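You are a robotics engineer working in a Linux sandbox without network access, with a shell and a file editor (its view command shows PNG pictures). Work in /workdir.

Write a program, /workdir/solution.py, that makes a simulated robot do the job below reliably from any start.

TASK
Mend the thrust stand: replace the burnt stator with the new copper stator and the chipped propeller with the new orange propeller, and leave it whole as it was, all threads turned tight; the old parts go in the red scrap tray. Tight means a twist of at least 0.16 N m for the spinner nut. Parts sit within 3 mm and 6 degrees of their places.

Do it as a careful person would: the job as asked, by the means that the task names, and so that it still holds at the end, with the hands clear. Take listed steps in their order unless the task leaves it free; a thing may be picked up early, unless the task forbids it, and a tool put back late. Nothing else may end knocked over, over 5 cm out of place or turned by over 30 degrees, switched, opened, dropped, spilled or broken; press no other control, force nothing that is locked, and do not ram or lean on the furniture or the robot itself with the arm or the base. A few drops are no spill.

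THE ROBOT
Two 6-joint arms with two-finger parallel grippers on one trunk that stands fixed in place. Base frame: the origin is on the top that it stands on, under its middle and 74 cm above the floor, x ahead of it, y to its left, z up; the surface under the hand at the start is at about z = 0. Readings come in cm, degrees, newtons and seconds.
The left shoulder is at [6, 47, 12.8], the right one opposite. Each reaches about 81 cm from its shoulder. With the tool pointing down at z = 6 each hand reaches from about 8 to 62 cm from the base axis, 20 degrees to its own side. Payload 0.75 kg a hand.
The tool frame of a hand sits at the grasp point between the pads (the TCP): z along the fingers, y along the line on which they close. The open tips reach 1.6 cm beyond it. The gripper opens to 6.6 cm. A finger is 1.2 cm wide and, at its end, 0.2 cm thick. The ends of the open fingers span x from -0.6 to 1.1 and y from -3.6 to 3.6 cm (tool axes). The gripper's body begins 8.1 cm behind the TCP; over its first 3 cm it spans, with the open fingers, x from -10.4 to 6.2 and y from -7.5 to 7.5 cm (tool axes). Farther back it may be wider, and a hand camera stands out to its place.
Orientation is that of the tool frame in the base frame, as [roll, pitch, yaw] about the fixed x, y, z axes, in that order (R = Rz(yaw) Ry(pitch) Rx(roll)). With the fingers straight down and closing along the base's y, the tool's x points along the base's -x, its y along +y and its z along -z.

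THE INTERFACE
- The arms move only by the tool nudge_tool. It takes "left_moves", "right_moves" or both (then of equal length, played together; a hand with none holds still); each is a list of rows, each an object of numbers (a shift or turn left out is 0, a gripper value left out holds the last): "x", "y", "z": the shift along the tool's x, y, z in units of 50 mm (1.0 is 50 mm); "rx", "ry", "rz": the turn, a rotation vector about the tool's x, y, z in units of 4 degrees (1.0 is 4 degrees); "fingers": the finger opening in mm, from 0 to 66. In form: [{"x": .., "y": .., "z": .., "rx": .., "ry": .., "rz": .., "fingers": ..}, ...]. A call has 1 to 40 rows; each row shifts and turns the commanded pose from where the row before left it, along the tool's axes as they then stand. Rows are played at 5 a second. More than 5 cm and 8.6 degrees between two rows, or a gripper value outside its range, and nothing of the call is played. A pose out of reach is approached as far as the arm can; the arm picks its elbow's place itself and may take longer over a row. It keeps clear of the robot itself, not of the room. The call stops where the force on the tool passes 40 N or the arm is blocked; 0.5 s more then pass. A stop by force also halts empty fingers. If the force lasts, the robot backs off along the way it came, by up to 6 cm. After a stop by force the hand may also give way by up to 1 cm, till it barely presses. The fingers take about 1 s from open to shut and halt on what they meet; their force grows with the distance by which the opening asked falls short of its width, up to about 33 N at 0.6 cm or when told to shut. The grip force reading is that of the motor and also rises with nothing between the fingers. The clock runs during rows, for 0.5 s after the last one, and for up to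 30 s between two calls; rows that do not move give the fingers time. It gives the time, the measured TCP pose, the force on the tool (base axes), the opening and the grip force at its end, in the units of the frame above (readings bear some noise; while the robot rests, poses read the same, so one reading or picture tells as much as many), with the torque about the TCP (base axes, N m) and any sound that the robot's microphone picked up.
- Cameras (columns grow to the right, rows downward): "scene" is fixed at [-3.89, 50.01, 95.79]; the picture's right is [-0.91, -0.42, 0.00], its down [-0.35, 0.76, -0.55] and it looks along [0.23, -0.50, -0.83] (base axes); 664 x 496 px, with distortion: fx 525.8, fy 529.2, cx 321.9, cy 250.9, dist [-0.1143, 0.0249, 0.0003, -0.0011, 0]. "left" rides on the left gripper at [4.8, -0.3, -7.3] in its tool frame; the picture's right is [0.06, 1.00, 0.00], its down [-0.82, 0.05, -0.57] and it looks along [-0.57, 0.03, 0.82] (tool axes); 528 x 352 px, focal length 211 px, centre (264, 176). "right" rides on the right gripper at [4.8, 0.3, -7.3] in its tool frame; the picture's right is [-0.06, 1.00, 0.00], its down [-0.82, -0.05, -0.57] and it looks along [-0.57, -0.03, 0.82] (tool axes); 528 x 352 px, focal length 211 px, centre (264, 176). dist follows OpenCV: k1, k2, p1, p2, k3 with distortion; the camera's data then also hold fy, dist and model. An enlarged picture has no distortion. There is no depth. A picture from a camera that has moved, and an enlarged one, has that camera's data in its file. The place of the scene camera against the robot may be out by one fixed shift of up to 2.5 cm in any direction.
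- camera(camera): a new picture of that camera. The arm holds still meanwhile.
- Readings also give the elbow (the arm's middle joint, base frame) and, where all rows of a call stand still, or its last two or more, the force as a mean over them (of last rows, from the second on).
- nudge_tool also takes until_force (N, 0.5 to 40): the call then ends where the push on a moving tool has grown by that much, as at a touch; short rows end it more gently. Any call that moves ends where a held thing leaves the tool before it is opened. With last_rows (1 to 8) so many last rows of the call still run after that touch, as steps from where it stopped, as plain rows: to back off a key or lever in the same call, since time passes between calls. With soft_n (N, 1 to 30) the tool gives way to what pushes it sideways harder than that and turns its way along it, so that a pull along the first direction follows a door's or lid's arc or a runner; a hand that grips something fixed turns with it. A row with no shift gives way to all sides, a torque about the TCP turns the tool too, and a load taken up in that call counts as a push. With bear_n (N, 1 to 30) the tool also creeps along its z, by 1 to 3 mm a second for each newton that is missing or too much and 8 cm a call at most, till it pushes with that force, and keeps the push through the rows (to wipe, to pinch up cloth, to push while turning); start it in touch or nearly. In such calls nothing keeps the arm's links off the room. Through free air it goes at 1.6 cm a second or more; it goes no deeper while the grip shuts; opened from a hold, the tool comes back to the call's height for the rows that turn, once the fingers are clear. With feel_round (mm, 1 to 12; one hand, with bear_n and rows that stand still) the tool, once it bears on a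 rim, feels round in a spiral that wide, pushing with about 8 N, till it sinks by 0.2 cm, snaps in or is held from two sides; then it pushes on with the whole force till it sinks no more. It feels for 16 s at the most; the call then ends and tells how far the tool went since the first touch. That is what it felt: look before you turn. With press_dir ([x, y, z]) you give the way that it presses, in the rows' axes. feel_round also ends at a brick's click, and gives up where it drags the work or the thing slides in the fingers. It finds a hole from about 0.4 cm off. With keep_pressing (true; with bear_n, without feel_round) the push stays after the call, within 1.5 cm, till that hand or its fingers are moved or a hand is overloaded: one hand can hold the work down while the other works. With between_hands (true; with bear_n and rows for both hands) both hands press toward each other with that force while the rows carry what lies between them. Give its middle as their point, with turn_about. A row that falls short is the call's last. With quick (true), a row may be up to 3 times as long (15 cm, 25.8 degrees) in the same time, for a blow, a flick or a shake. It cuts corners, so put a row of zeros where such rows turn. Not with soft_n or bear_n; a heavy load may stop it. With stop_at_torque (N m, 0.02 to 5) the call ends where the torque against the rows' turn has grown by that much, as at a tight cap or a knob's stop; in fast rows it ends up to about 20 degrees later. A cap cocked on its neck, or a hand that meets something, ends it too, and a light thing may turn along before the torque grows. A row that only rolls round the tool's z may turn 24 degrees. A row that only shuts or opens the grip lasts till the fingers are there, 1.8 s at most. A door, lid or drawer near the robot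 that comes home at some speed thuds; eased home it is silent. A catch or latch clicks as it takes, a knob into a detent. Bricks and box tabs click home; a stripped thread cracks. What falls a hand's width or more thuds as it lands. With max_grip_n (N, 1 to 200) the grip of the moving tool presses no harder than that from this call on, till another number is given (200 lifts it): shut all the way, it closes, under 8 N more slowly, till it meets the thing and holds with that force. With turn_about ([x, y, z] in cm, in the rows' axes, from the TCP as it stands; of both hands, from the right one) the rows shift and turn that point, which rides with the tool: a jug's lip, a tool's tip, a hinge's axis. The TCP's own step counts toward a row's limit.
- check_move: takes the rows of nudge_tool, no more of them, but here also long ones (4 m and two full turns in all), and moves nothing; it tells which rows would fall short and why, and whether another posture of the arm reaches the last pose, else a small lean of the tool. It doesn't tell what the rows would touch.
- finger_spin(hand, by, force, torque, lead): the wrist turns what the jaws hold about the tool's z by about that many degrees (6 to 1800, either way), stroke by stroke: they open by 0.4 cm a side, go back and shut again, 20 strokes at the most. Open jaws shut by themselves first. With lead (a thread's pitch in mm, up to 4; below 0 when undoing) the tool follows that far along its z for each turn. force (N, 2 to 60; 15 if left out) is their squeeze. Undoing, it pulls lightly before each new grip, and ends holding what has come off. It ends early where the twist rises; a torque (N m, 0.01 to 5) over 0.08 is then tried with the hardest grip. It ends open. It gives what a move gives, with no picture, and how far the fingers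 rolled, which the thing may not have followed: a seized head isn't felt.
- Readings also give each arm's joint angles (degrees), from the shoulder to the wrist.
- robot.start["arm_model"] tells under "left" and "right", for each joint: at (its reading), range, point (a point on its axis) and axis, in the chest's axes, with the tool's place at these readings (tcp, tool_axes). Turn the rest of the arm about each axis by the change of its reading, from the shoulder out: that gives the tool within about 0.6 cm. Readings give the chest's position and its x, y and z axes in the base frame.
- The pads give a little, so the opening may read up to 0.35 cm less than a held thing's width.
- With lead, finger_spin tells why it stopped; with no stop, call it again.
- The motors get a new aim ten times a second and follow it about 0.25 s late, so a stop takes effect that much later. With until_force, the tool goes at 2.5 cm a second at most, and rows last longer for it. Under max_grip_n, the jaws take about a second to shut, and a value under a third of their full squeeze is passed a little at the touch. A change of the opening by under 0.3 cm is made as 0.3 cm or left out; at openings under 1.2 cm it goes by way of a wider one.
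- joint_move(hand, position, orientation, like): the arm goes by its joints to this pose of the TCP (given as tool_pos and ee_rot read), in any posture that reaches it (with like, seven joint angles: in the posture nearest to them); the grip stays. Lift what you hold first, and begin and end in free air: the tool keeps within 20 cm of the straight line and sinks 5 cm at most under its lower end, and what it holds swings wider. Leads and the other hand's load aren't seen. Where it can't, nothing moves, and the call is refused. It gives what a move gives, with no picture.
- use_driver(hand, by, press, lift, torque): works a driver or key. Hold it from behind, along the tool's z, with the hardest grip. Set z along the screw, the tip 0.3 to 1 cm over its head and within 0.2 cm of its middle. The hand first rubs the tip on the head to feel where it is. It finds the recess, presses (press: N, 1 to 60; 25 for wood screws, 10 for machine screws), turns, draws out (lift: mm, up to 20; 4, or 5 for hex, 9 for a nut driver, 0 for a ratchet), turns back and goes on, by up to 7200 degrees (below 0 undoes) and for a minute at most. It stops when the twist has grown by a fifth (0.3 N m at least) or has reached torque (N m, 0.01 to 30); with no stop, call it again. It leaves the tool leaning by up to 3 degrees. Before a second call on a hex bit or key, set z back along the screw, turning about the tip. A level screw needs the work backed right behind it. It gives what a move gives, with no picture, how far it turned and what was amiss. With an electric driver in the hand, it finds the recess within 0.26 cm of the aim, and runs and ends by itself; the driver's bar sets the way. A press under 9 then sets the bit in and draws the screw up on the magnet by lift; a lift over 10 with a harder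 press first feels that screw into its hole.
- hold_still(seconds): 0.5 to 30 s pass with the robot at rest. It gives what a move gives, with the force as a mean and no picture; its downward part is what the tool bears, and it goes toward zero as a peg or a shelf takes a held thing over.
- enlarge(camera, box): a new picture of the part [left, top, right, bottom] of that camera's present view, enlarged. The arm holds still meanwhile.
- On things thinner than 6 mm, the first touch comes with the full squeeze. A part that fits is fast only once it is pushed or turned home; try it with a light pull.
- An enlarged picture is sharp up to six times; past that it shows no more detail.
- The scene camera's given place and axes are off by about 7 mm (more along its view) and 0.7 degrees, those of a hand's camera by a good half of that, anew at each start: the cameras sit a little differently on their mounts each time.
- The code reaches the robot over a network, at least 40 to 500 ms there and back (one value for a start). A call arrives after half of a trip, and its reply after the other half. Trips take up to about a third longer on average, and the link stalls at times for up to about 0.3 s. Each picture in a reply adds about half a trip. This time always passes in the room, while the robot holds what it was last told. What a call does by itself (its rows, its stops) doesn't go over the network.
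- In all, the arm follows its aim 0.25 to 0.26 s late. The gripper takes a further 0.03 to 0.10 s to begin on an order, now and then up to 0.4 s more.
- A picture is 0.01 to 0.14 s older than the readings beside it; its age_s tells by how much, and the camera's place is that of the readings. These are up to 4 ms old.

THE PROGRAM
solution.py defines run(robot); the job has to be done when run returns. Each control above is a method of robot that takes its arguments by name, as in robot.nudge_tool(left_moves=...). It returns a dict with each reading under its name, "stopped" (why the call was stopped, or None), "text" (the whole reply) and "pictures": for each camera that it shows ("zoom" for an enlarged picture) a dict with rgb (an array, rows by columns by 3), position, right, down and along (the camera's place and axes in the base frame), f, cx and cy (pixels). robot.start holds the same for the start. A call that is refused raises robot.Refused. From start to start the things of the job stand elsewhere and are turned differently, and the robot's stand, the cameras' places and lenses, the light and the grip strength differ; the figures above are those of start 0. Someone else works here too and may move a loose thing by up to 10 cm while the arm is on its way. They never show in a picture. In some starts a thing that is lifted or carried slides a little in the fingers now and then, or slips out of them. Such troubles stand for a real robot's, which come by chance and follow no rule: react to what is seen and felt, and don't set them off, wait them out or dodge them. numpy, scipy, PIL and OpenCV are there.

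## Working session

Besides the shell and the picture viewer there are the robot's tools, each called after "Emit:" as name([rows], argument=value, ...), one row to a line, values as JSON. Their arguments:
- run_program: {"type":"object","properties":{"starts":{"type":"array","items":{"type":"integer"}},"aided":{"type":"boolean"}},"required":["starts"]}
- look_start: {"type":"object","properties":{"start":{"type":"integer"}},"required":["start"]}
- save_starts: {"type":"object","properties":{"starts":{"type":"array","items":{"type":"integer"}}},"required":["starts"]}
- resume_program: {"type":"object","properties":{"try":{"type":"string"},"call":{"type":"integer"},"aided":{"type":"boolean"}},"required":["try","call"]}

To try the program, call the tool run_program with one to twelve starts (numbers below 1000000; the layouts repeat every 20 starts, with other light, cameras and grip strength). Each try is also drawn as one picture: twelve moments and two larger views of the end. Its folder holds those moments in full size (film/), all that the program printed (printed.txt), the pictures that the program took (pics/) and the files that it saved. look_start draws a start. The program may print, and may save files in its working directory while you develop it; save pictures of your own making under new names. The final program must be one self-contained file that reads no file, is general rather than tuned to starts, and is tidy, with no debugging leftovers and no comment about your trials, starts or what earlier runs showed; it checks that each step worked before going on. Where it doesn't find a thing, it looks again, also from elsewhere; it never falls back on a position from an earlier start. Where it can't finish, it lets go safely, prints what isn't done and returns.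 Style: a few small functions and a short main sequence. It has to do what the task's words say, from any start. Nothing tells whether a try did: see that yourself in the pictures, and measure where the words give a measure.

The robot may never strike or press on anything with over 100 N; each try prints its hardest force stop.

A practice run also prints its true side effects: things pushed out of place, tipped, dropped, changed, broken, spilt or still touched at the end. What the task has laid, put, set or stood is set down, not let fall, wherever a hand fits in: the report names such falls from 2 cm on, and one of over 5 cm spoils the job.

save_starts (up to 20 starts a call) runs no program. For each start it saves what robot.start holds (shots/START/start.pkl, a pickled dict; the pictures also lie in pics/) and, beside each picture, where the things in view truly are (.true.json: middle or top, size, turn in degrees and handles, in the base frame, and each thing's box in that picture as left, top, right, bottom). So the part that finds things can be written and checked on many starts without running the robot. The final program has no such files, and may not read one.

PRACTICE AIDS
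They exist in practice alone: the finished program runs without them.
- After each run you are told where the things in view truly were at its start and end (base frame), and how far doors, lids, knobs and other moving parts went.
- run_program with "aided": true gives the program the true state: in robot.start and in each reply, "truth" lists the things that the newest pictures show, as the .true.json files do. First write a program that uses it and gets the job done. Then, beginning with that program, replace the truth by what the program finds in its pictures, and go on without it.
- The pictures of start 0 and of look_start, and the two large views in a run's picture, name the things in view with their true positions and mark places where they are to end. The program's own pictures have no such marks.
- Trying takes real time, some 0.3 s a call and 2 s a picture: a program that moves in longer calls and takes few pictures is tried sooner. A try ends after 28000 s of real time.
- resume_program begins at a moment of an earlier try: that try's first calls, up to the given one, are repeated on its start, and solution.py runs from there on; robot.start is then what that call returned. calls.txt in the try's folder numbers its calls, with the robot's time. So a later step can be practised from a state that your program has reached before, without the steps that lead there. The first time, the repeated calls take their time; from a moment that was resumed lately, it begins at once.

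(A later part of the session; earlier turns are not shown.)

```bash
cd /workdir && cat src/b_arm.py
```

```text
# ---------------------------------------------------------------- the arms

TIP = np.array([0.25, 0.0, 1.65])  # the middle between the fingertips, in the tool frame
PLAY = np.array([0.13, 0.9, 0.4, 0.1, 0.17, 0.1])  # how far each joint trails its command
LOW, HIGH = np.array([-170, -70, 27, -120, 15, -168]), np.array([170, 66, 168, 120, 122, 168])
UPPER_ARM, UPRIGHT = 30.6, -11.3  # its length, and the shoulder's angle at which it stands straight up
CRUISE, OVER = 18.5, 31  # heights of the fingertips on their way, and where that passes tall things
POLE = np.array([(4.5 - 0.33 * z, 0, z) for z in range(9, 60, 2)])  # the middle of the robot's trunk


def tool_at(tips, yaw, lean=0.0):
    """The tool's pose with the fingertips at a point; the camera looks along yaw and the fingers lean that way."""
    return frame(tips, (0, 0, yaw)) @ frame(turn=(0, 180 - lean, 0)) @ frame(-TIP)


def rows_for(step):
    """The rows for a step of the tool: one, or as many as the limits of a row demand."""
    n = int(max(norm(step[:3, 3]) / 4.8, norm(turn_of(step)) / 8.3)) + 1
    knots = [frame(step[:3, 3] * i / n, turn_of(step) * i / n) for i in range(n + 1)]
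    steps = [inv(a) @ b for a, b in zip(knots, knots[1:])]
    return [dict(zip(("x", "y", "z", "rx", "ry", "rz"), np.r_[s[:3, 3] / 5, turn_of(s) / 4].tolist())) for s in steps]


def stated_pose(picture):
    return pose_of(picture["position"], picture["right"], picture["down"], picture["along"])


class Arm:
    """An arm with its camera. Its poses are true ones, as far as calibrate has found the errors of the readings."""

    def __init__(self, robot, side):
        self.robot, self.side, self.sign = robot, side, 1 if side == "left" else -1
        model, chest, used = robot.start["arm_model"][side], np.array(robot.start["chest position"]), [0, 1, 3, 4, 5, 6]
        self.zero, self.points = np.array(model["at"])[used], np.array(model["point"])[used] + chest
        self.axes, self.shoulder = unit(np.array(model["axis"])[used]), self.points[1]
        self.home = pose_of(model["tcp"] + chest, *model["tool_axes"])
        self.bias, self.bias_equations = np.zeros(3), [np.c_[0.3 * np.eye(3), np.zeros(3)]]
        self.read(robot.start)
        self.aim, self.way = self.q, np.zeros(6)
        self.mount = self.lens = inv(self.forward(self.q)[0]) @ stated_pose(robot.start["pictures"][side])
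        self.error, self.plate_views = np.zeros(15), []
        self.fingers_seen = 0.0  # the share of the fingers' outline that bears out the lens's pose on the hand
        self.elbow_room = 3.5  # how far the elbow may swing out sideways past the shoulder
        self.tall = np.empty((0, 2))  # points of the table on which tall things stand
        self.part = self.held = None  # the part in the fingers and its pose in the tool frame

    # kinematics

    def forward(self, q):
        """The tool's pose as it is read at these joint angles, and its Jacobian."""
        T, axes, points = np.eye(4), [], []
        for axis, point, angle in zip(self.axes, self.points, q - self.zero):
            axes.append(T[:3, :3] @ axis)
            points.append(carry(T, point))
            joint = frame(turn=axis * angle)
            joint[:3, 3] = point - joint[:3, :3] @ point
            T = T @ joint
        T = T @ self.home
        return T, np.vstack([np.radians(np.cross(axes, T[:3, 3] - points)).T, np.transpose(axes)])

    def inverse(self, T, q):
        for _ in range(25):
            now, J = self.forward(q)
            miss = np.r_[T[:3, 3] - now[:3, 3], turn_of(T @ inv(now))]
            if abs(miss).max() < 1e-3:
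                return (q + 180) % 360 - 180
            step = np.linalg.solve(J.T @ J + 1e-5 * np.eye(6), J.T @ miss)
            q = q + step / max(1, abs(step[:5]).max() / 20)
        return None

    def swing(self, T):
        """Maps the fixed shift between the readings of the tool and of its camera to its effect at a pose."""
        return np.eye(3) - T[:3, :3] @ self.home[:3, :3].T

    def read(self, reply):
        roll, pitch, yaw = reply[self.side + "_ee_rot"]
        T = frame(reply[self.side + "_tool_pos"], (0, 0, yaw)) @ frame(turn=(0, pitch, 0)) @ frame(turn=(roll, 0, 0))
        joints = np.delete(reply[self.side + "_joint angles"], 2)
        q = self.inverse(frame(self.swing(T) @ self.bias) @ T, joints)
        self.q, self.gap, self.reply = joints if q is None else q, reply[self.side + "_finger_gap"], reply

    def camera_at(self, q, error=None):
        """The camera's true pose; the error holds offsets of the joints, of the arm's foot and of the camera's mount."""
        e = self.error if error is None else error
        return frame(e[6:9]) @ self.forward(q + e[:6])[0] @ self.lens @ frame(e[9:12], e[12:])

    def pose(self, q=None):
        return self.camera_at(self.q if q is None else q) @ inv(self.lens)

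    def load(self):
        """The pose of the part in the fingers."""
        return self.pose() @ self.held

    def joints_for(self, T, near=None):
        e = self.error
        if near is None:
            out = heading(T[:3, 3] - self.shoulder)
            near = np.array([-self.sign * out, 15, 80, 0, 85, self.sign * (heading(-T[:3, 0]) - out)])
        q = self.inverse(frame(-e[6:9]) @ T @ self.lens @ inv(self.lens @ frame(e[9:12], e[12:])), near)
        return None if q is None else q - e[:6]

    def reach(self, T, swinging=False):
        """The joint angles for a pose, or None if it is out of reach; if swinging, the elbow needs room all round."""
        q = self.joints_for(T) if norm(carry(T, (0, 0, -20)) - self.shoulder) < 63 else None
        if q is None or (q < LOW).any() or (q > HIGH).any():
            return None
        behind = UPPER_ARM * np.sin(np.radians(UPRIGHT - q[1]))
        return q if behind * (1 if swinging else max(0, np.sin(np.radians(q[0])))) < self.elbow_room else None

    def gate(self, T, within=np.inf, height=CRUISE):
        """A pose lifted to the height for travelling, and drawn in or pushed out as far as the reach demands."""
        tips = carry(T, TIP)
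        back, up = (self.shoulder - tips) * [1, 1, 0], [0, 0, max(0, height - tips[2])]
        wanted = max(0, norm(back) - within)
        gates = (frame(d * unit(back) + up) @ T for d in sorted(range(-24, 45), key=lambda d: abs(d - wanted)))
        return next((gate for gate in gates if self.reach(gate, swinging=True) is not None), frame(up) @ T)

    def path_to(self, T, step):
        """Joint angles along the way to a pose, which curves round the shoulder."""
        start, end = self.pose(), self.joints_for(T)
        if end is None:
            raise Stuck("the %s hand cannot reach its goal" % self.side)
        n = int(max(norm(T[:3, 3] - start[:3, 3]) / step, abs(end - self.q).max() / 5, norm(turn_of(T @ inv(start))) / 5)) + 1
        a, b = (complex(*(P[:3, 3] - self.shoulder)[:2]) for P in (start, T))
        path = []
        for s in np.arange(1, n + 1) / n:
            q, out = self.q + s * (end - self.q), a * (b / a) ** s
            between = self.pose(q)
            between[:3, 3] = *(self.shoulder[:2] + [out.real, out.imag]), start[2, 3] + s * (T[2, 3] - start[2, 3])
            exact = self.joints_for(between, q)
            path.append(q if exact is None else np.clip(exact, LOW - 4, HIGH + 3))
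        return path

    # motion

    def nudge(self, rows, **options):
        """Plays rows and tells whether they ran to their end."""
        for first in range(0, len(rows), 40):
            self.read(self.robot.nudge_tool(**{self.side + "_moves": rows[first:first + 40]}, **options))
            halted = self.reply["stopped"] or "out of reach" in self.reply["text"]
            if halted:
                self.aim, self.way = self.q, np.zeros(6)
                break
        if self.part and self.gap < self.part.width - 0.6:
            part, self.part = self.part, None
            raise Lost("the %s has slipped from the fingers" % part.name)
        return not halted

    def follow(self, path, free=True):
        """Leads each joint along a path by its play. Through free air, what it falls short is made up next time."""
        rows, last = [], self.q
        for q in path:
            moved = abs(q - last) > 0.02 + PLAY / 4
            self.way, last = np.where(moved, np.sign(q - last), self.way), np.where(moved, q, last)
            aim = q + PLAY * self.way
            rows += rows_for(inv(self.forward(self.aim)[0]) @ self.forward(aim)[0])
            self.aim = aim
        done = self.nudge(rows)
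        if done and free:
            self.aim = self.aim - np.clip(path[-1] - self.q, -1, 1)
        return done

    def move(self, T, step=2.0, free=True):
        return self.follow(self.path_to(T, step), free)

    def dip(self, dz, free=True):
        """Moves the tool a little up or down by the shoulder alone, while friction holds the other joints in line."""
        turn, n = np.eye(6)[1] * dz / self.forward(self.q)[1][2, 1], int(abs(dz) / 0.15) + 1
        self.way = np.zeros(6)
        return self.follow([self.q + turn * (i + 1) / n for i in range(n)], free)

    def settle(self, T, within=0.15, sideways=0.08):
        """Comes down on a pose, then trims the height by the shoulder and what is left sideways by the wrist."""
        if (self.pose() - T)[2, 3] > 0.8:
            self.move(raised(T, 0.5), 0.5)
        going = self.move(T, 0.1)
        for _ in range(9):
            miss = carry(T, TIP) - carry(self.pose(), TIP)
            if not going or (abs(miss[2]) < within and norm(miss[:2]) < sideways and angle_between(self.pose(), T) < 2):
                break
            if norm(miss[:2]) > max(0.4, sideways) or angle_between(self.pose(), T) > 2:
                going = self.move(T, 0.2)
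            elif abs(miss[2]) > within:
                going = self.dip(miss[2])
            else:
                turn = 0.8 * np.linalg.solve(self.forward(self.q)[1][:2, 3:5], miss[:2])
                going = self.follow([self.q + s * np.r_[0, 0, 0, turn, 0] for s in (0.5, 1)])
        if norm(carry(T, TIP) - carry(self.pose(), TIP)) > 1.2:
            raise Stuck("the %s hand does not get down to its goal" % self.side)

    def brushes(self, T):
        """Whether the fingers or their load would pass close by a tall thing on the way to a pose."""
        points = np.vstack([TIP, (0, -4, -6), (0, 4, -6), *(self.part.spine(self.held) if self.part else [])])
        swept = np.vstack([carry(self.pose(q), points) for q in self.path_to(T, 2.0)])
        return cdist(swept[swept[:, 2] < OVER - 2, :2], self.tall).min(initial=np.inf) < 4

    def go_to(self, T):
        if norm((self.pose() - T)[:3, 3]) > 0.7 or angle_between(self.pose(), T) > 3:
            if not (self.move(T) or norm((self.pose() - T)[:3, 3]) < 2.5 or self.move(T)):
                raise Stuck("the %s hand is stopped on its way" % self.side)

    def travel(self, T):
        """Goes up, across and down to a pose; near the trunk it draws in, and near tall things it keeps high."""
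        if apart(self.pose(), T) > 1.5 or angle_between(self.pose(), T) > 10:
            start, end = self.gate(self.pose()), self.gate(T)
            far = apart(start, end) > 8 or angle_between(start, end) > 30
            by_trunk = norm(np.linspace(start[:2, 3], end[:2, 3], 21) - POLE[5, :2], axis=1).min() < 18
            self.go_to(start)
            for stop in [self.gate(start, 29), self.gate(end, 29), end] if far and by_trunk else [end]:
                if far and self.brushes(stop):
                    self.go_to(self.gate(self.pose(), height=OVER))
                    self.go_to(self.gate(stop, height=OVER))
                self.go_to(stop)
        self.go_to(T)

    def park(self):
        T = self.gate(tool_at((32, 38 * self.sign, 24), 0))
        if apart(self.pose(), T) > 3:
            self.travel(T)

    def roll(self, to, pace=20, **options):
        """Turns the last joint alone, by pace degrees a row, to an angle counted clockwise from its middle."""
        angle = to + self.sign * self.aim[5]
        n = int(abs(angle) / pace) + 1
        self.aim = np.r_[self.aim[:5], -self.sign * to]
        return self.nudge([{"rz": float(angle / n / 4)}] * n, **options)

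    def fingers(self, gap):
        self.part = None
        rows = [{"fingers": float(np.clip(10 * gap, 0, 66))}, {}]
        if not self.nudge(rows):
            self.nudge(rows)

    def shut_on(self, part):
        """Shuts the fingers and checks that they have met something as wide as the part."""
        self.fingers(0)
        if not -0.5 < self.gap - part.width < 0.05:
            self.fingers(part.width + 1.6)
            raise Lost("the fingers have missed the %s" % part.name)
        self.part = part

    # sight

    def look(self, points=None, margin=0.0):
        """A view of all that the camera sees, or enlarged so as to show these points with a margin round them."""
        if points is None:
            picture = self.robot.camera(camera=self.side)["pictures"][self.side]
        else:
            whole = View(self.robot.start["pictures"][self.side], self.q, self.camera_at(self.q))
            size = np.array(whole.rgb.shape[1::-1])
            uv = np.clip(whole.project(points), 0, size)
            pad = margin * whole.f / max(3, carry(inv(whole.pose), points)[:, 2].mean())
            half = size * np.clip(((np.ptp(uv, axis=0) / 2 + pad) / size).max(), 1 / 12, 1 / 2)
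            middle = np.clip((uv.min(0) + uv.max(0)) / 2, half, size - half)
            box = np.r_[middle - half, middle + half].round().astype(int).tolist()
            picture = self.robot.enlarge(camera=self.side, box=box)["pictures"]["zoom"]
        T = stated_pose(picture) @ inv(self.mount)
        self.bias_equations.append(np.c_[self.swing(T), T[:3, 3] - self.reply[self.side + "_tool_pos"]])
        equations = np.vstack(self.bias_equations)
        self.bias = np.linalg.lstsq(equations[:, :3], equations[:, 3], rcond=None)[0]
        q = self.inverse(T, self.q)
        self.q = self.q if q is None else q
        return View(picture, self.q, self.camera_at(self.q))

    def look_at(self, part, pose, margin):
        return self.look(carry(pose, part.outline(carry(inv(pose), self.camera_at(self.q)[:3, 3]))[0]), margin)

    def find_fingers(self):
        """Learns from the fingers' outline how the camera truly sits on the hand, if they stand out better than before."""
        self.fingers(4.4)
        outline, lens = finger_outline(self.gap), self.mount
        against_light = lambda inner, outer: (inner.max(-1) < 100) & (outer.max(-1) > inner.max(-1) + 35)
        for margin in (5, 1):
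            view = self.look(carry(self.camera_at(self.q) @ inv(lens), outline[0]), margin)
            lens, edges = view.fit_camera(lens, lambda eye: outline, against_light, np.repeat([0.5, 0.15], 3))
        share = 0 if edges is None else len(edges[0]) / len(outline[0])
        if share > self.fingers_seen and norm((lens - self.mount)[:3, 3]) < 1.8 and angle_between(lens, self.mount) < 2.5:
            self.lens, self.fingers_seen = lens, share
        self.fingers(6.6)

    def calibrate(self, view, seen, stand, loose):
        """Fits the errors of the readings to one more view of the stand's plate, which it shows near the pose seen.

        Returns the stand's pose, which is fitted along with them if loose."""
        guess, beige = inv(seen) @ view.pose, np.percentile(ratio(view.rgb[grey(view.rgb)], 0, 2), 80)
        against_table = lambda inner, outer: (ratio(inner, 0, 2) < beige - 0.45) & (abs(ratio(outer, 0, 2) - beige) < 0.16)
        pose, edges = view.fit_camera(guess, plate_outline, against_table, np.repeat([1.0, 3.0], 3))
        if edges is None or angle_between(pose, guess) > 12:
            return stand
        self.plate_views.append((view, edges))
        spread = np.r_[1 if loose else 2, 1, 1, 3, 3, 3, [0.5 if loose else 2] * 2, 1, [0.15] * 3, [0.3] * 3, [10 if loose else 1e-3] * 3]
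        moved = lambda x: stand @ frame((*x[15:17], 0), (0, 0, x[17]))
        misfit = lambda x: np.concatenate([v.misfit(e, inv(moved(x)) @ self.camera_at(v.q, x[:15])) for v, e in self.plate_views] + [x / spread])
        x = least_squares(misfit, np.r_[self.error, 0, 0, 0], loss="soft_l1", x_scale=spread, max_nfev=25).x
        self.error = x[:15]
        return moved(x)
```

```bash
cd /workdir && cat src/c_bench.py
```

```text
# ---------------------------------------------------------------- the bench

CELL = 0.5
GRID = np.dstack(np.meshgrid(np.arange(-30, 72, CELL), np.arange(-72, 72, CELL), indexing="ij"))
SCAN_LINES = (25, 18, 31)  # how far to its own side each hand passes over the table
LEANS = (0, 10, -10, 20, -20, 30, -30, 40)
VIEWPOINTS = [(0, 0, 28), (60, 20, 24), (120, 0, 22), (0, 30, 24), (-60, 20, 24), (-120, 0, 22), (0, -12, 22), (0, 0, 20)]


def mosaic(views, z, mask=lambda view: patches(view.table, 4000)):
    """The cells of the map, taken to lie at height z, that fall in a mask of any view; by default, the open table."""
    cells = np.dstack([GRID, np.full(GRID.shape[:2], z)])
    return np.any([view.shows(mask(view), cells) for view in views], axis=0)


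def morph(mask, operation, cells):
    return cv2.morphologyEx(mask.astype(np.uint8), operation, np.ones((cells, cells))) > 0


def depth_in(mask):
    return CELL * cv2.distanceTransform(mask.astype(np.uint8), cv2.DIST_L2, 5)


def covered(pose, half, cells=GRID):
    """The cells of the map under a rectangle."""
    return (abs((cells - pose[:2, 3]) @ pose[:2, :2]) < half[:2]).all(-1)


def matches(views, colour, z, half, taken=False):
    """Yields (score, pose) for discs or rectangles that hold much of a colour and have bare ground round them, best first."""
    coloured = mosaic(views, z, lambda view: colour(view.rgb) & ~morph(view.table, cv2.MORPH_DILATE, 3))
    ground = mosaic(views, z, lambda view: view.table | morph((red(view.rgb) | blue(view.rgb)) & ~colour(view.rgb), cv2.MORPH_OPEN, 5))
    votes = np.where(ground | taken, -1.0, coloured)
    disc, cells, scores = half[0] == half[1], GRID[:81, :81] - GRID[40, 40], []
    yaws = [0] if disc else range(-90, 90, 2)
    for yaw in yaws:
        core, wide = (norm(cells, axis=-1) < h[0] if disc else covered(turned(yaw), h, cells) for h in (half + 0.1, half + 2.2))
        scores.append(cv2.filter2D(votes, -1, core / core.sum() - 0.5 * (wide ^ core) / (wide ^ core).sum()))
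    best, turn = np.max(scores, axis=0), np.argmax(scores, axis=0)
    while best.max() > 0.4:
        cell = np.unravel_index(best.argmax(), best.shape)
        pose = frame((*GRID[cell], 0), (0, 0, yaws[turn[cell]]))
        yield best[cell], pose
        best[covered(pose, half + 2)] = 0


def best_match(groups, colour, half):
    """The pose of the plate or the tray in the group of views that shows it best, or None."""
    found = [next(matches(views, colour, half[2], half), (0, None)) for views in groups]
    score, pose = max(found, key=lambda match: match[0])
    return pose if score > 0.6 else None


def clearance(T, gap, balls):
    """How far the hand at a pose stays from obstacles, which are given as balls (x, y, z, radius)."""
    x, y, z = carry(inv(T), balls[:, :3]).T
    up, wide = TIP[2] - z, np.clip(TIP[2] - z, 0, 9)
    fingers = [x - 0.8 - 0.25 * wide, -0.2 - 0.37 * wide - x, abs(y) - gap / 2 - 0.2 - 0.44 * wide, -up]
    body = [x - 7, -10.4 - x, abs(y) - 7.5, 7.5 - up]
    return (norm(np.maximum([fingers, body], 0), axis=1).min(0) - balls[:, 3]).min()


class Bench:
    """What is known of the table and of the things on it, and the arm that is at work."""

    def __init__(self, robot):
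        self.arms = [Arm(robot, "left"), Arm(robot, "right")]
        self.arm = self.stand = self.tray = self.blocked = None
        self.places = {}
        self.tried = Counter()  # how often each grasp has been chosen in the present step
        self.seen = {}  # the stand's pose as each arm has last seen it from close by

    def use(self, arm):
        for other in self.arms:
            if other is not arm:
                other.park()
        self.arm = arm
        return arm

    def nearest(self, pose):
        return min(self.arms, key=lambda arm: norm(arm.shoulder - pose[:3, 3]))

    def seat(self, part):
        return self.stand @ frame((0, 0, part.seat), (0, 0, 90 if part.blade else 0))

    def on_shaft(self, pose):
        return apart(pose, self.stand) < 1.0 and pose[2, 3] > 6

    def as_seen(self, pose):
        """A pose on the stand, shifted by what the arm at work has seen of the shaft."""
        return self.seen[self.arm] @ inv(self.stand) @ pose

    # the first look round

    def scan(self, arm, side):
        """Views of an arm's half of the table, from high up."""
        views = []
        for x, lean in ((41, 0), (30, 0), (19, 0), (8, 0), (-3, 0), (-3, -20)):
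            arm.travel(arm.gate(tool_at((x, side * arm.sign, 30), 0, lean)))
            if arm.fingers_seen < 0.93 and not arm.plate_views:
                arm.find_fingers()
            views.append(arm.look())
        arm.park()
        return views

    def calibrate(self, arm, loose):
        """Looks at the stand's plate from all round, to learn the arm's errors; begins anew if too few views fit."""
        stand, corners = self.stand, PLATE * list(product((-1, 1), repeat=3))
        for aside, enough in ((0, 6), (25, 6), (-25, 5)):
            self.stand, arm.error, arm.plate_views = stand, np.zeros(15), []
            for turn, lean, distance in VIEWPOINTS:
                yaw = heading(stand[:3, 3] - arm.shoulder) + aside + turn
                with suppress(Stuck):
                    arm.travel(arm.gate(tool_at(self.stand[:3, 3], yaw, lean) @ frame((0, 0, -distance))))
                view = arm.look(carry(self.stand, corners), 1.5 if arm.plate_views else 6)
                seen = None if arm.plate_views else best_match([[view]], blue, PLATE)
                self.stand = arm.calibrate(view, self.stand if seen is None else seen, self.stand, loose)
            if len(arm.plate_views) >= enough:
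                return
        raise Failed("the %s hand does not see the stand well enough" % arm.side)

    def explore(self):
        """Finds the stand, the tray and the new parts, and maps what else is in the way."""
        for side in SCAN_LINES:
            scans = {arm: self.scan(arm, side) for arm in self.arms}
            self.stand, self.tray = best_match(scans.values(), blue, PLATE), best_match(scans.values(), red, TRAY)
            if self.stand is not None and self.tray is not None:
                break
        else:
            raise Failed("the stand or the tray is not to be seen")
        first, views = self.nearest(self.stand), sum(scans.values(), [])
        for arm in sorted(self.arms, key=lambda arm: arm is not first):
            self.calibrate(self.use(arm), arm is first)
            self.seen[arm] = self.stand
            for view in scans[arm]:
                view.pose = arm.camera_at(view.q)
        self.blocked = morph(~mosaic(views, 0), cv2.MORPH_OPEN, 3)
        for arm in self.arms:
            edge = np.percentile(arm.sign * GRID[~self.blocked][:, 1], 99.5)
            arm.elbow_room = max(arm.elbow_room, edge - abs(arm.shoulder[1]) - 7)
            arm.tall = GRID[::2, ::2][self.tall()[::2, ::2]]
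        self.find_tray(views)
        self.places = {part: self.seat(part) for part in (NUT, WASHER, OLD_PROP, HUB, BELL, OLD_STATOR)}
        for part in (NEW_PROP, NEW_STATOR):
            self.find(part, views)
            self.blocked &= ~covered(self.places[part], part.half + 1.5)

    def find_tray(self, views):
        tray = best_match([views], red, TRAY)
        self.tray = self.tray if tray is None else tray

    # looking for a part

    def taken(self, but):
        """The cells of the map under all parts but one."""
        return np.any([covered(pose, part.half + 0.5) for part, pose in self.places.items() if part is not but], axis=0)

    def low(self):
        return covered(self.stand, PLATE + 2) | covered(self.tray, TRAY + 2)

    def tall(self):
        """The cells of the map under tall things and in their shadows: all that is wide, but for the plate and the tray."""
        return depth_in((depth_in(self.blocked) < 5) | self.low()) < 6.5

    def sightings(self, part, views, near=None):
        """Poses at which the views show something like a part that is no other thing, likeliest first."""
        taken = self.taken(part) | self.tall() | (covered(self.tray, TRAY + 0.5) & (part.colour is red))
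        found = islice(matches(views, part.colour, part.height / 2, part.half, taken), 12)
        return [pose for _, pose in sorted(found, key=lambda match: 0.3 * (near is not None and apart(match[1], near) > 12) - match[0])]

    def inspect(self, part, pose, span, depth=0.7, tilt=0.0, least=0.35):
        """Where a close look finds a part near a pose, or None."""
        view = self.arm.look_at(part, pose, span + 0.5)
        pose = view.recognise(part, pose, span, depth, tilt, least)
        if pose is not None and part.marks and not (part.blade and self.arm.part):
            view = self.arm.look(part.spine(pose), 2) if part.blade else view
            pose = pose @ turned(view.twist(part, pose))
        return pose

    def overlook(self, part, pose):
        """Takes the camera over a part, with its blades across the picture; near the arm's foot, it leans back."""
        out = heading(pose[:3, 3] - self.arm.shoulder)
        yaw = out + ((heading(pose[:3, 0]) - out) % 180 - 90 if part.blade else 0)
        gates = [self.arm.gate(tool_at((*pose[:2, 3], CRUISE), yaw, lean)) for lean in (0, -10, -20, -30)]
        self.arm.travel(min(gates, key=lambda gate: max(2, carry(inv(gate), pose[:3, 3])[0])))

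    def confirm(self, part, guess):
        """Looks from above whether a part is near a guess or has just left it, and if so notes its place."""
        arm = self.use(self.nearest(guess))
        arm.fingers(6.6)
        for _ in range(2):
            self.overlook(part, guess)
            pose = self.inspect(part, guess, 1.6)
            if pose is not None:
                self.places[part] = pose
                return True
            last, guess = guess, next(iter(self.sightings(part, [arm.look()], guess)), guess)
            if not 1 < apart(last, guess) < 12:
                break
        return False

    def confirm_on_shaft(self, part):
        """Looks whether a part sits on the shaft, at its seat or on a ledge, and if so notes its place."""
        for z in (part.seat, *part.ledges):
            place = raised(self.seat(part), z - part.seat)
            pose = self.inspect(part, self.as_seen(place), 0.5, 0.5, least=0.25)
            if pose is not None and apart(pose, self.as_seen(place)) < 0.35:
                self.places[part] = place @ turned(heading(pose[:3, 0]) - heading(place[:3, 0]))
                return True
        return False

    def find(self, part, views):
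        """Finds a part in these views, or else in new ones of the whole table."""
        for side in (*SCAN_LINES, None):
            if any(self.confirm(part, guess) for guess in self.sightings(part, views, self.places.get(part))[:5]):
                return
            if side:
                views = sum((self.scan(self.use(arm), side) for arm in self.arms), [])
                self.blocked &= ~mosaic(views, 0)
        raise Failed("the %s is not to be found" % part.name)

    def find_again(self, part):
        """Finds a part that has left its place, looking first where the hand is."""
        arm, views = self.arm, []
        *tips, height = carry(arm.pose(), TIP)
        at_shaft = norm(tips - self.stand[:2, 3]) < 6
        arm.fingers(part.width + 1.6)
        arm.move(raised(arm.pose(), max(0, (SHAFT_TOP + 2 if at_shaft else 5) - height)), 1.0)
        if at_shaft:
            self.overlook(part, self.seat(part))
            if self.confirm_on_shaft(part):
                return
        self.places[part] = frame((*tips, 0))
        arm.fingers(6.6)
        for lean in (-18, 0, 18):
            arm.travel(arm.gate(tool_at((*tips, 26), heading(tips - arm.shoulder[:2]), lean)))
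            views.append(arm.look())
        self.find(part, views)

    def sight_shaft(self, top=None):
        """Notes where the arm at work sees the shaft, along with the part on top of the stack; tells whether it does."""
        rims = SHAFT_RIMS + [(r, z + self.places[top][2, 3], arc) for r, z, arc in top.rims] if top else SHAFT_RIMS
        view = self.arm.look(carry(self.stand, rim_outline(rims, np.ones(3))[0]), 1.0)
        stand, score = view.locate(lambda eye: rim_outline(rims, eye), self.stand, 0.6, 0.5)
        sure = score > (0.3 if top else 0.45)
        if sure:
            self.seen[self.arm] = stand
        return sure

    # choosing places and grasps

    def free_spot(self, part):
        """A place on the table for a part: roomy, near the stand and well within reach."""
        taken = self.blocked | covered(self.stand, PLATE + [0, 1.5, 0]) | covered(self.tray, TRAY) | self.taken(part)
        cost = np.maximum(0, 7 + part.blade - depth_in(~taken)) ** 2 + 0.1 * norm(GRID - self.stand[:2, 3], axis=-1)
        cost += np.maximum(0, 17 - norm(GRID[:, :, None] - POLE[:12, :2], axis=-1).min(-1))
        cost += 0.5 * np.maximum(0, 12 - depth_in(~self.tall()))
        carrier = self.arm if self.arm.part else self.nearest(self.places[part])
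        for arm, farthest in ((self.nearest(self.stand), 49), (carrier, 54)):
            distance = norm(GRID - arm.shoulder[:2], axis=-1)
            cost += abs(distance - np.clip(distance, 25, farthest))
        return frame((*GRID[np.unravel_index(cost.argmin(), cost.shape)], 0))

    def tray_spot(self, part):
        side = 1 if self.tray[:3, 0] @ (self.stand - self.tray)[:3, 3] > 0 else -1
        return self.tray @ frame(((3 if part.blade else -2.5) * side, 0, TRAY_FLOOR), (0, 0, 90))

    def still_free(self, spot):
        """Looks from above whether something has been moved onto a spot, or the tray away from under it."""
        view = self.arm.look()
        if spot[2, 3] > 0:
            gone = mosaic([view], TRAY[2]) & covered(self.tray, TRAY - 1.5)
            if gone.any():
                self.find_tray([view])
            return not gone.any()
        clear_of_fingers = np.arange(len(view.rgb))[:, None] < len(view.rgb) / 4
        taken = mosaic([view], 0, lambda view: ~view.table & clear_of_fingers) & covered(spot, np.array([4, 4]))
        taken = morph(taken, cv2.MORPH_OPEN, 3)
        self.blocked |= taken
        return not taken.any()

    def obstacles(self, but):
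        """All that a hand must keep clear of but one part, as balls (x, y, z, radius)."""
        heights = np.where(self.low(), 3, np.minimum(1 + np.where(self.tall(), 8, 3) * depth_in(self.blocked), 30))
        balls = [np.dstack([GRID, heights, 0 * heights])[::2, ::2][self.blocked[::2, ::2]], np.c_[POLE, np.full(len(POLE), 2.3)]]
        for part, pose in self.places.items():
            spine = part.spine(pose) - [0, 0, part.width / 4]
            if part is not but and self.on_shaft(pose) and self.on_shaft(self.places[but]):
                spine = spine[norm(spine[:, :2] - pose[:2, 3], axis=1) > 1.5] - [0, 0, 1]
            if part is not but:
                balls.append(np.c_[spine, np.full(len(spine), part.width / 2 + 0.2)])
        return np.vstack(balls)

    def strain(self, arm, part, pose, grasp, balls):
        """How awkward it is to have the hand on a part at a pose: joints near their ends, things or the arm's foot close by."""
        T, out = pose @ grasp, unit((pose[:3, 3] - arm.shoulder) * [1, 1, 0])
        above = frame(out * (part is not NUT) + [0, 0, SHAFT_TOP + 0.8 - pose[2, 3]] if self.on_shaft(pose) else (0, 0, part.height + 2))
        joints = [arm.reach(T), arm.reach(above @ T)]
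        if any(q is None for q in joints):
            return np.inf
        cramped = max(0, 15 - np.minimum(joints - LOW, HIGH - joints).min())
        tight = max(0, 2.5 - clearance(T, part.width + 1.6, balls))
        inward = max(0, 19.5 - 4 * max(0, -T[:3, 0] @ out) ** 4 - norm((carry(T, (0, 0, -7.5)) - arm.shoulder)[:2]))
        return 0.15 * cramped + tight ** 2 + inward ** 2 + 0.01 * norm(pose[:3, 3] - arm.shoulder)

    def best_turn(self, arm, part, goal, grasp, balls):
        """The least strain at a goal, and the goal turned for that as far as the part's looks allow."""
        step = 360 // part.fold if part.blade or (part.fold and self.on_shaft(goal)) else 30
        goals = [goal @ turned(turn) for turn in range(0, 360, step)]
        strains = [self.strain(arm, part, pose, grasp, balls) + 0.2 * (pose is not goals[0]) for pose in goals]
        return min(strains), goals[np.argmin(strains)]

    def plan(self, part, goal, arms):
        """The best arm and grasp (in the part's frame) to take a part to a goal; None if there is none."""
        balls, least, best = self.obstacles(part), np.inf, None
        yaws = (0, 180, 30, 210, -30, 150) if part.blade else range(0, 360, 30)
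        for yaw, lean, arm in product(yaws, LEANS[:1] if part.domed else LEANS, arms):
            tips = (0, 0, part.grip + 0.54 * np.sin(np.radians(abs(lean))))
            grasp = tool_at(tips, yaw, lean) @ frame((0.15 * part.domed, 0, 0))
            cost = 0.08 * abs(lean) + 0.15 * max(0, lean - 20) + 0.5 * self.tried[lean, arm, yaw] ** 2
            cost += 0.6 * part.blade * (yaw % 180 != 0) + self.strain(arm, part, self.places[part], grasp, balls)
            if cost < least:
                cost += self.best_turn(arm, part, goal, grasp, balls)[0]
            if cost < least:
                least, best, chosen = cost, (arm, grasp), (lean, arm, yaw)
        self.tried.update([chosen] if best else [])
        return best
```

```bash
cd /workdir && cat src/d_job.py
```

```text
# ---------------------------------------------------------------- the job

STROKE = 150  # the wrist turns the nut between this angle and its opposite
TWIST = 0.2  # N m at which it stops tightening; the stop comes a little later, so the nut ends tighter
TRIES = [(0, 0, 0)] * 2 + [(0.13 * np.cos(a), 0.13 * np.sin(a), 0) for a in np.radians([0, 120, 240, 60, 180, 300])]


class Job(Bench):
    """The handling of the parts."""

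    tight_at = np.inf  # the height at which the nut was seen when it was tight

    # taking a part

    def approach(self, part, grasp):
        """Brings the open fingers round a part, looking on the way whether it is still there."""
        arm, pose = self.arm, self.places[part]
        arm.fingers(part.width + 1.6)
        if self.on_shaft(pose):
            arm.travel(raised(pose @ grasp, SHAFT_TOP + 0.3 - pose[2, 3]))
            self.sight_shaft(part)
            pose = self.as_seen(pose)
        else:
            for height, span in ((part.height + 1.5, 1.2), (0.6, 0.5)):
                arm.travel(raised(pose @ grasp, height))
                pose = self.inspect(part, pose, span)
                if pose is None:
                    raise Lost("the %s has been moved" % part.name)
        arm.settle(pose @ grasp)
        arm.held = inv(arm.pose()) @ pose

    def check_hold(self):
        """Looks how the part sits in the fingers; tells whether it could be made out."""
        for span in (0.7, 1.4):
            pose = self.inspect(self.arm.part, self.arm.load(), span, 0.9, 3.0)
            if pose is not None:
                self.arm.held = inv(self.arm.pose()) @ pose
                return True
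        return False

    def lift(self):
        pose = self.arm.load()
        self.arm.move(raised(self.arm.pose(), SHAFT_TOP + 0.8 - pose[2, 3] if self.on_shaft(pose) else 2.0), 0.5, free=False)
        self.check_hold()

    def pick(self, part, spot):
        """Takes a part in a way that suits the spot where it is to go; tells whether there is such a way."""
        if part is NUT and self.on_shaft(self.places[NUT]):
            self.unscrew()
        else:
            plan = self.plan(part, spot(part), [self.nearest(self.stand)] if part is NUT and spot == self.seat else self.arms)
            if plan is None:
                return False
            self.use(plan[0])
            self.approach(part, plan[1])
            self.arm.shut_on(part)
        self.lift()
        return True

    # putting it down

    def turned_goal(self, goal):
        arm = self.arm
        return self.best_turn(arm, arm.part, goal, inv(arm.held), self.obstacles(arm.part))[1]

    def let_go(self, pose):
        arm, part = self.arm, self.arm.part
        arm.fingers(part.width + 1.6)
        self.places[part] = pose
        arm.move(raised(arm.pose(), SHAFT_TOP + 0.3 - pose[2, 3] if self.on_shaft(pose) else part.height + 1.5), 1.0)

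    def set_down(self, spot):
        """Sets the held part down on the table or in the tray, and checks that it lies there."""
        arm, part = self.arm, self.arm.part
        for _ in range(3):
            goal = self.turned_goal(spot(part))
            arm.travel(arm.gate(goal @ inv(arm.held) @ frame((-3, 0, 0))))
            if self.still_free(goal):
                break
        else:
            goal = self.turned_goal(spot(part))
        arm.travel(raised(goal, 4) @ inv(arm.held))
        self.check_hold()
        arm.settle(raised(goal, 0.05) @ inv(arm.held), 0.2, 0.5)
        self.let_go(goal)
        pose = self.inspect(part, goal, 1.2)
        if pose is None:
            raise Lost("the %s does not lie where it was put" % part.name)
        self.places[part] = frame(pose[:3, 3] - goal[:3, 3]) @ goal
        return True

    # putting it on the shaft

    def over_shaft(self, goal):
        """Measures the held part against the shaft's tip and brings it right over that."""
        arm, high = self.arm, raised(goal, SHAFT_TOP + 0.8 - goal[2, 3])
        T = high @ inv(arm.held)
        inward = T[:3, 1] * np.sign(T[:3, 1] @ (arm.shoulder - T[:3, 3]))
        aside = inward * (arm.part.width / 2 + 0.9) - unit(T[:3, 0] * [1, 1, 0])
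        for share in (1.0, 1.3, 1.6):
            with suppress(Stuck):
                arm.travel(frame(share * aside) @ high @ inv(arm.held))
            if self.check_hold() and self.sight_shaft():
                break
        arm.move(self.as_seen(high) @ inv(arm.held), 0.7)

    def enter(self, goal, z, offset):
        """Lowers the held part onto an end that it meets with its foot at z; tells whether it has gone over that."""
        arm, z = self.arm, z + (self.as_seen(goal) - goal)[2, 3]
        goal = frame(offset) @ self.as_seen(goal)
        arm.settle(raised(goal, z + 0.35 - goal[2, 3]) @ inv(arm.held), 0.25, 0.06)
        arm.dip(z - 1.2 - arm.load()[2, 3], free=False)
        return arm.load()[2, 3] < z - 0.6

    def run_down(self, goal):
        """Takes the held part over the shaft's tip and ledges and down to its seat; tells whether it has got there."""
        arm, part = self.arm, self.arm.part
        if not all(any(self.enter(goal, z, offset) for offset in TRIES) for z in (SHAFT_TOP - part.hollow, *part.ledges)):
            return False
        for height, step in ((0.4, 0.4), (-0.2, 0.1)):
            if not arm.move(raised(self.as_seen(goal), height) @ inv(arm.held), step, free=False):
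                break
        return (arm.load() - self.as_seen(goal))[2, 3] < 0.9

    def slide_on(self, spot):
        """Slides the held part down the shaft to its seat; tells whether it sits there, and turned as it should."""
        part = self.arm.part
        for _ in range(3):
            goal = self.turned_goal(spot(part))
            self.over_shaft(goal)
            if self.run_down(goal):
                break
            self.lift()
        else:
            return not self.set_down(self.free_spot)
        self.let_go(goal)
        if not self.confirm_on_shaft(part):
            raise Lost("the %s has not stayed on the shaft" % part.name)
        place = self.places[part]
        return abs(place - goal)[2, 3] < 0.1 and (not part.blade or abs(place[:3, 0] @ goal[:3, 1]) < np.sin(np.radians(3)))

    # the nut

    def nut_grasp(self, pose, angle):
        """The tool's pose for the nut at a pose, with the wrist at an angle."""
        yaw = heading(pose[:3, 3] - self.arm.shoulder) - angle
        return tool_at(pose[:3, 3] + [0, 0, NUT.grip], yaw) @ frame((0.15, 0, 0))

    def grip_nut(self, guess, angle):
        """Takes a new grip on the nut on its thread, with the wrist at an angle; returns the nut's pose as seen."""
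        arm = self.arm
        arm.fingers(NUT.width + 1.4)
        arm.roll(angle)
        pose = self.inspect(NUT, guess, 0.6, 0.6)
        pose = guess if pose is None else pose
        arm.settle(self.nut_grasp(pose, angle), 0.25, 0.1)
        arm.held = inv(arm.pose()) @ pose
        arm.shut_on(NUT)
        return pose

    def comes_off(self):
        """Tries the nut with a light pull."""
        start = self.arm.pose()
        self.arm.dip(1.2, free=False)
        if (self.arm.pose() - start)[2, 3] > 0.2:
            return True
        self.arm.move(start, 0.5, free=False)
        return False

    def unscrew(self):
        """Turns the nut back, stroke by stroke, till it is free in the fingers."""
        arm, pose = self.use(self.nearest(self.stand)), self.places[NUT]
        arm.fingers(NUT.width + 1.4)
        arm.travel(raised(self.nut_grasp(pose, STROKE), NUT.height + 0.6))
        arm.move(raised(self.nut_grasp(pose, STROKE), 0.6), 1.0)
        for stroke in range(16):
            pose = self.grip_nut(pose, STROKE)
            self.tight_at = min(self.tight_at, pose[2, 3])
            arm.roll(-STROKE, 20 if stroke else 12)
            if max(pose[2, 3] - self.tight_at, stroke * PITCH * STROKE / 180) > 0.5 and self.comes_off():
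                return
        raise Failed("the spinner nut does not come off")

    def start_thread(self, spot):
        """Sets the held nut on the shaft and turns it till its thread holds; tells whether it does."""
        arm, top = self.arm, raised(spot(NUT), THREAD_TOP - NUT.seat)
        for offset in TRIES[1:5]:
            goal = top @ turned(heading((self.nut_grasp(top, -STROKE) @ arm.held)[:3, 0]) - heading(top[:3, 0]))
            self.over_shaft(goal)
            self.enter(goal, SHAFT_TOP, offset)
            arm.roll(STROKE, 12, stop_at_torque=TWIST)
            if not self.comes_off():
                self.places[NUT] = top
                return True
        return not self.set_down(self.free_spot)

    def screw_on(self, spot):
        """Runs the held nut down till the twist stops two strokes running; tells whether it is then at its old height."""
        if not self.start_thread(spot):
            return False
        arm, pose, stops = self.arm, self.as_seen(self.places[NUT]), 0
        for _ in range(20):
            pose = self.grip_nut(pose, -STROKE)
            left = pose[2, 3] - self.tight_at
            angle, pace = (30, 4) if stops else (195, 5) if left < 0.2 else (2 * STROKE, 20)
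            arm.roll(angle - STROKE, pace, stop_at_torque=TWIST)
            stops = stops + 1 if "torque" in (arm.reply["stopped"] or "") else 0
            if stops == 2:
                arm.fingers(NUT.width + 1.4)
                arm.move(raised(arm.pose(), NUT.height + 0.6), 1.0)
                return left < 0.25
        raise Failed("the spinner nut does not get tight")

    # whole steps

    def bring(self, part, spot, put):
        """Takes a part to its spot and puts it there, anew for as long as something goes wrong or it does not sit well."""
        self.tried.clear()
        lost = False
        for _ in range(10):
            try:
                if lost:
                    self.find_again(part)
                lost = False
                self.unload()
                if self.pick(part, spot):
                    if put(spot):
                        return
                elif spot != self.free_spot:
                    self.put_aside(part)
            except (Lost, Stuck) as trouble:
                print("Trying again:", trouble)
                lost = lost or isinstance(trouble, Lost)
        raise Failed("the %s cannot be brought to its place" % part.name)

    def put_aside(self, part):
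        self.bring(part, self.free_spot, self.set_down)

    def scrap(self, part):
        self.bring(part, self.tray_spot, self.set_down)

    def mount(self, part):
        self.bring(part, self.seat, self.screw_on if part is NUT else self.slide_on)

    def unload(self):
        """Lets go safely of whatever is held."""
        arm = self.arm
        if arm and arm.part and self.on_shaft(arm.load()) and arm.load()[2, 3] < SHAFT_TOP - arm.part.hollow:
            self.let_go(arm.load())
        elif arm and arm.part:
            self.set_down(self.free_spot)

    def withdraw(self):
        self.unload()
        for arm in self.arms:
            arm.park()


STEPS = [("put_aside", NUT), ("put_aside", WASHER), ("scrap", OLD_PROP), ("put_aside", HUB), ("put_aside", BELL), ("scrap", OLD_STATOR),
         ("mount", NEW_STATOR), ("mount", BELL), ("mount", HUB), ("mount", NEW_PROP), ("mount", WASHER), ("mount", NUT)]


def run(robot):
    job, steps = Job(robot), list(STEPS)
    try:
        job.explore()
        while steps:
            getattr(job, steps[0][0])(steps[0][1])
            steps.pop(0)
        print("The thrust stand is mended.")
    except (Failed, robot.Refused) as trouble:
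        print("Stopped:", trouble)
        print("Not done:", "; ".join("%s the %s" % (action.replace("_", " "), part.name) for action, part in steps))
    try:
        job.withdraw()
    except (Failed, robot.Refused) as trouble:
        print("The hands could not be taken away:", trouble)
```

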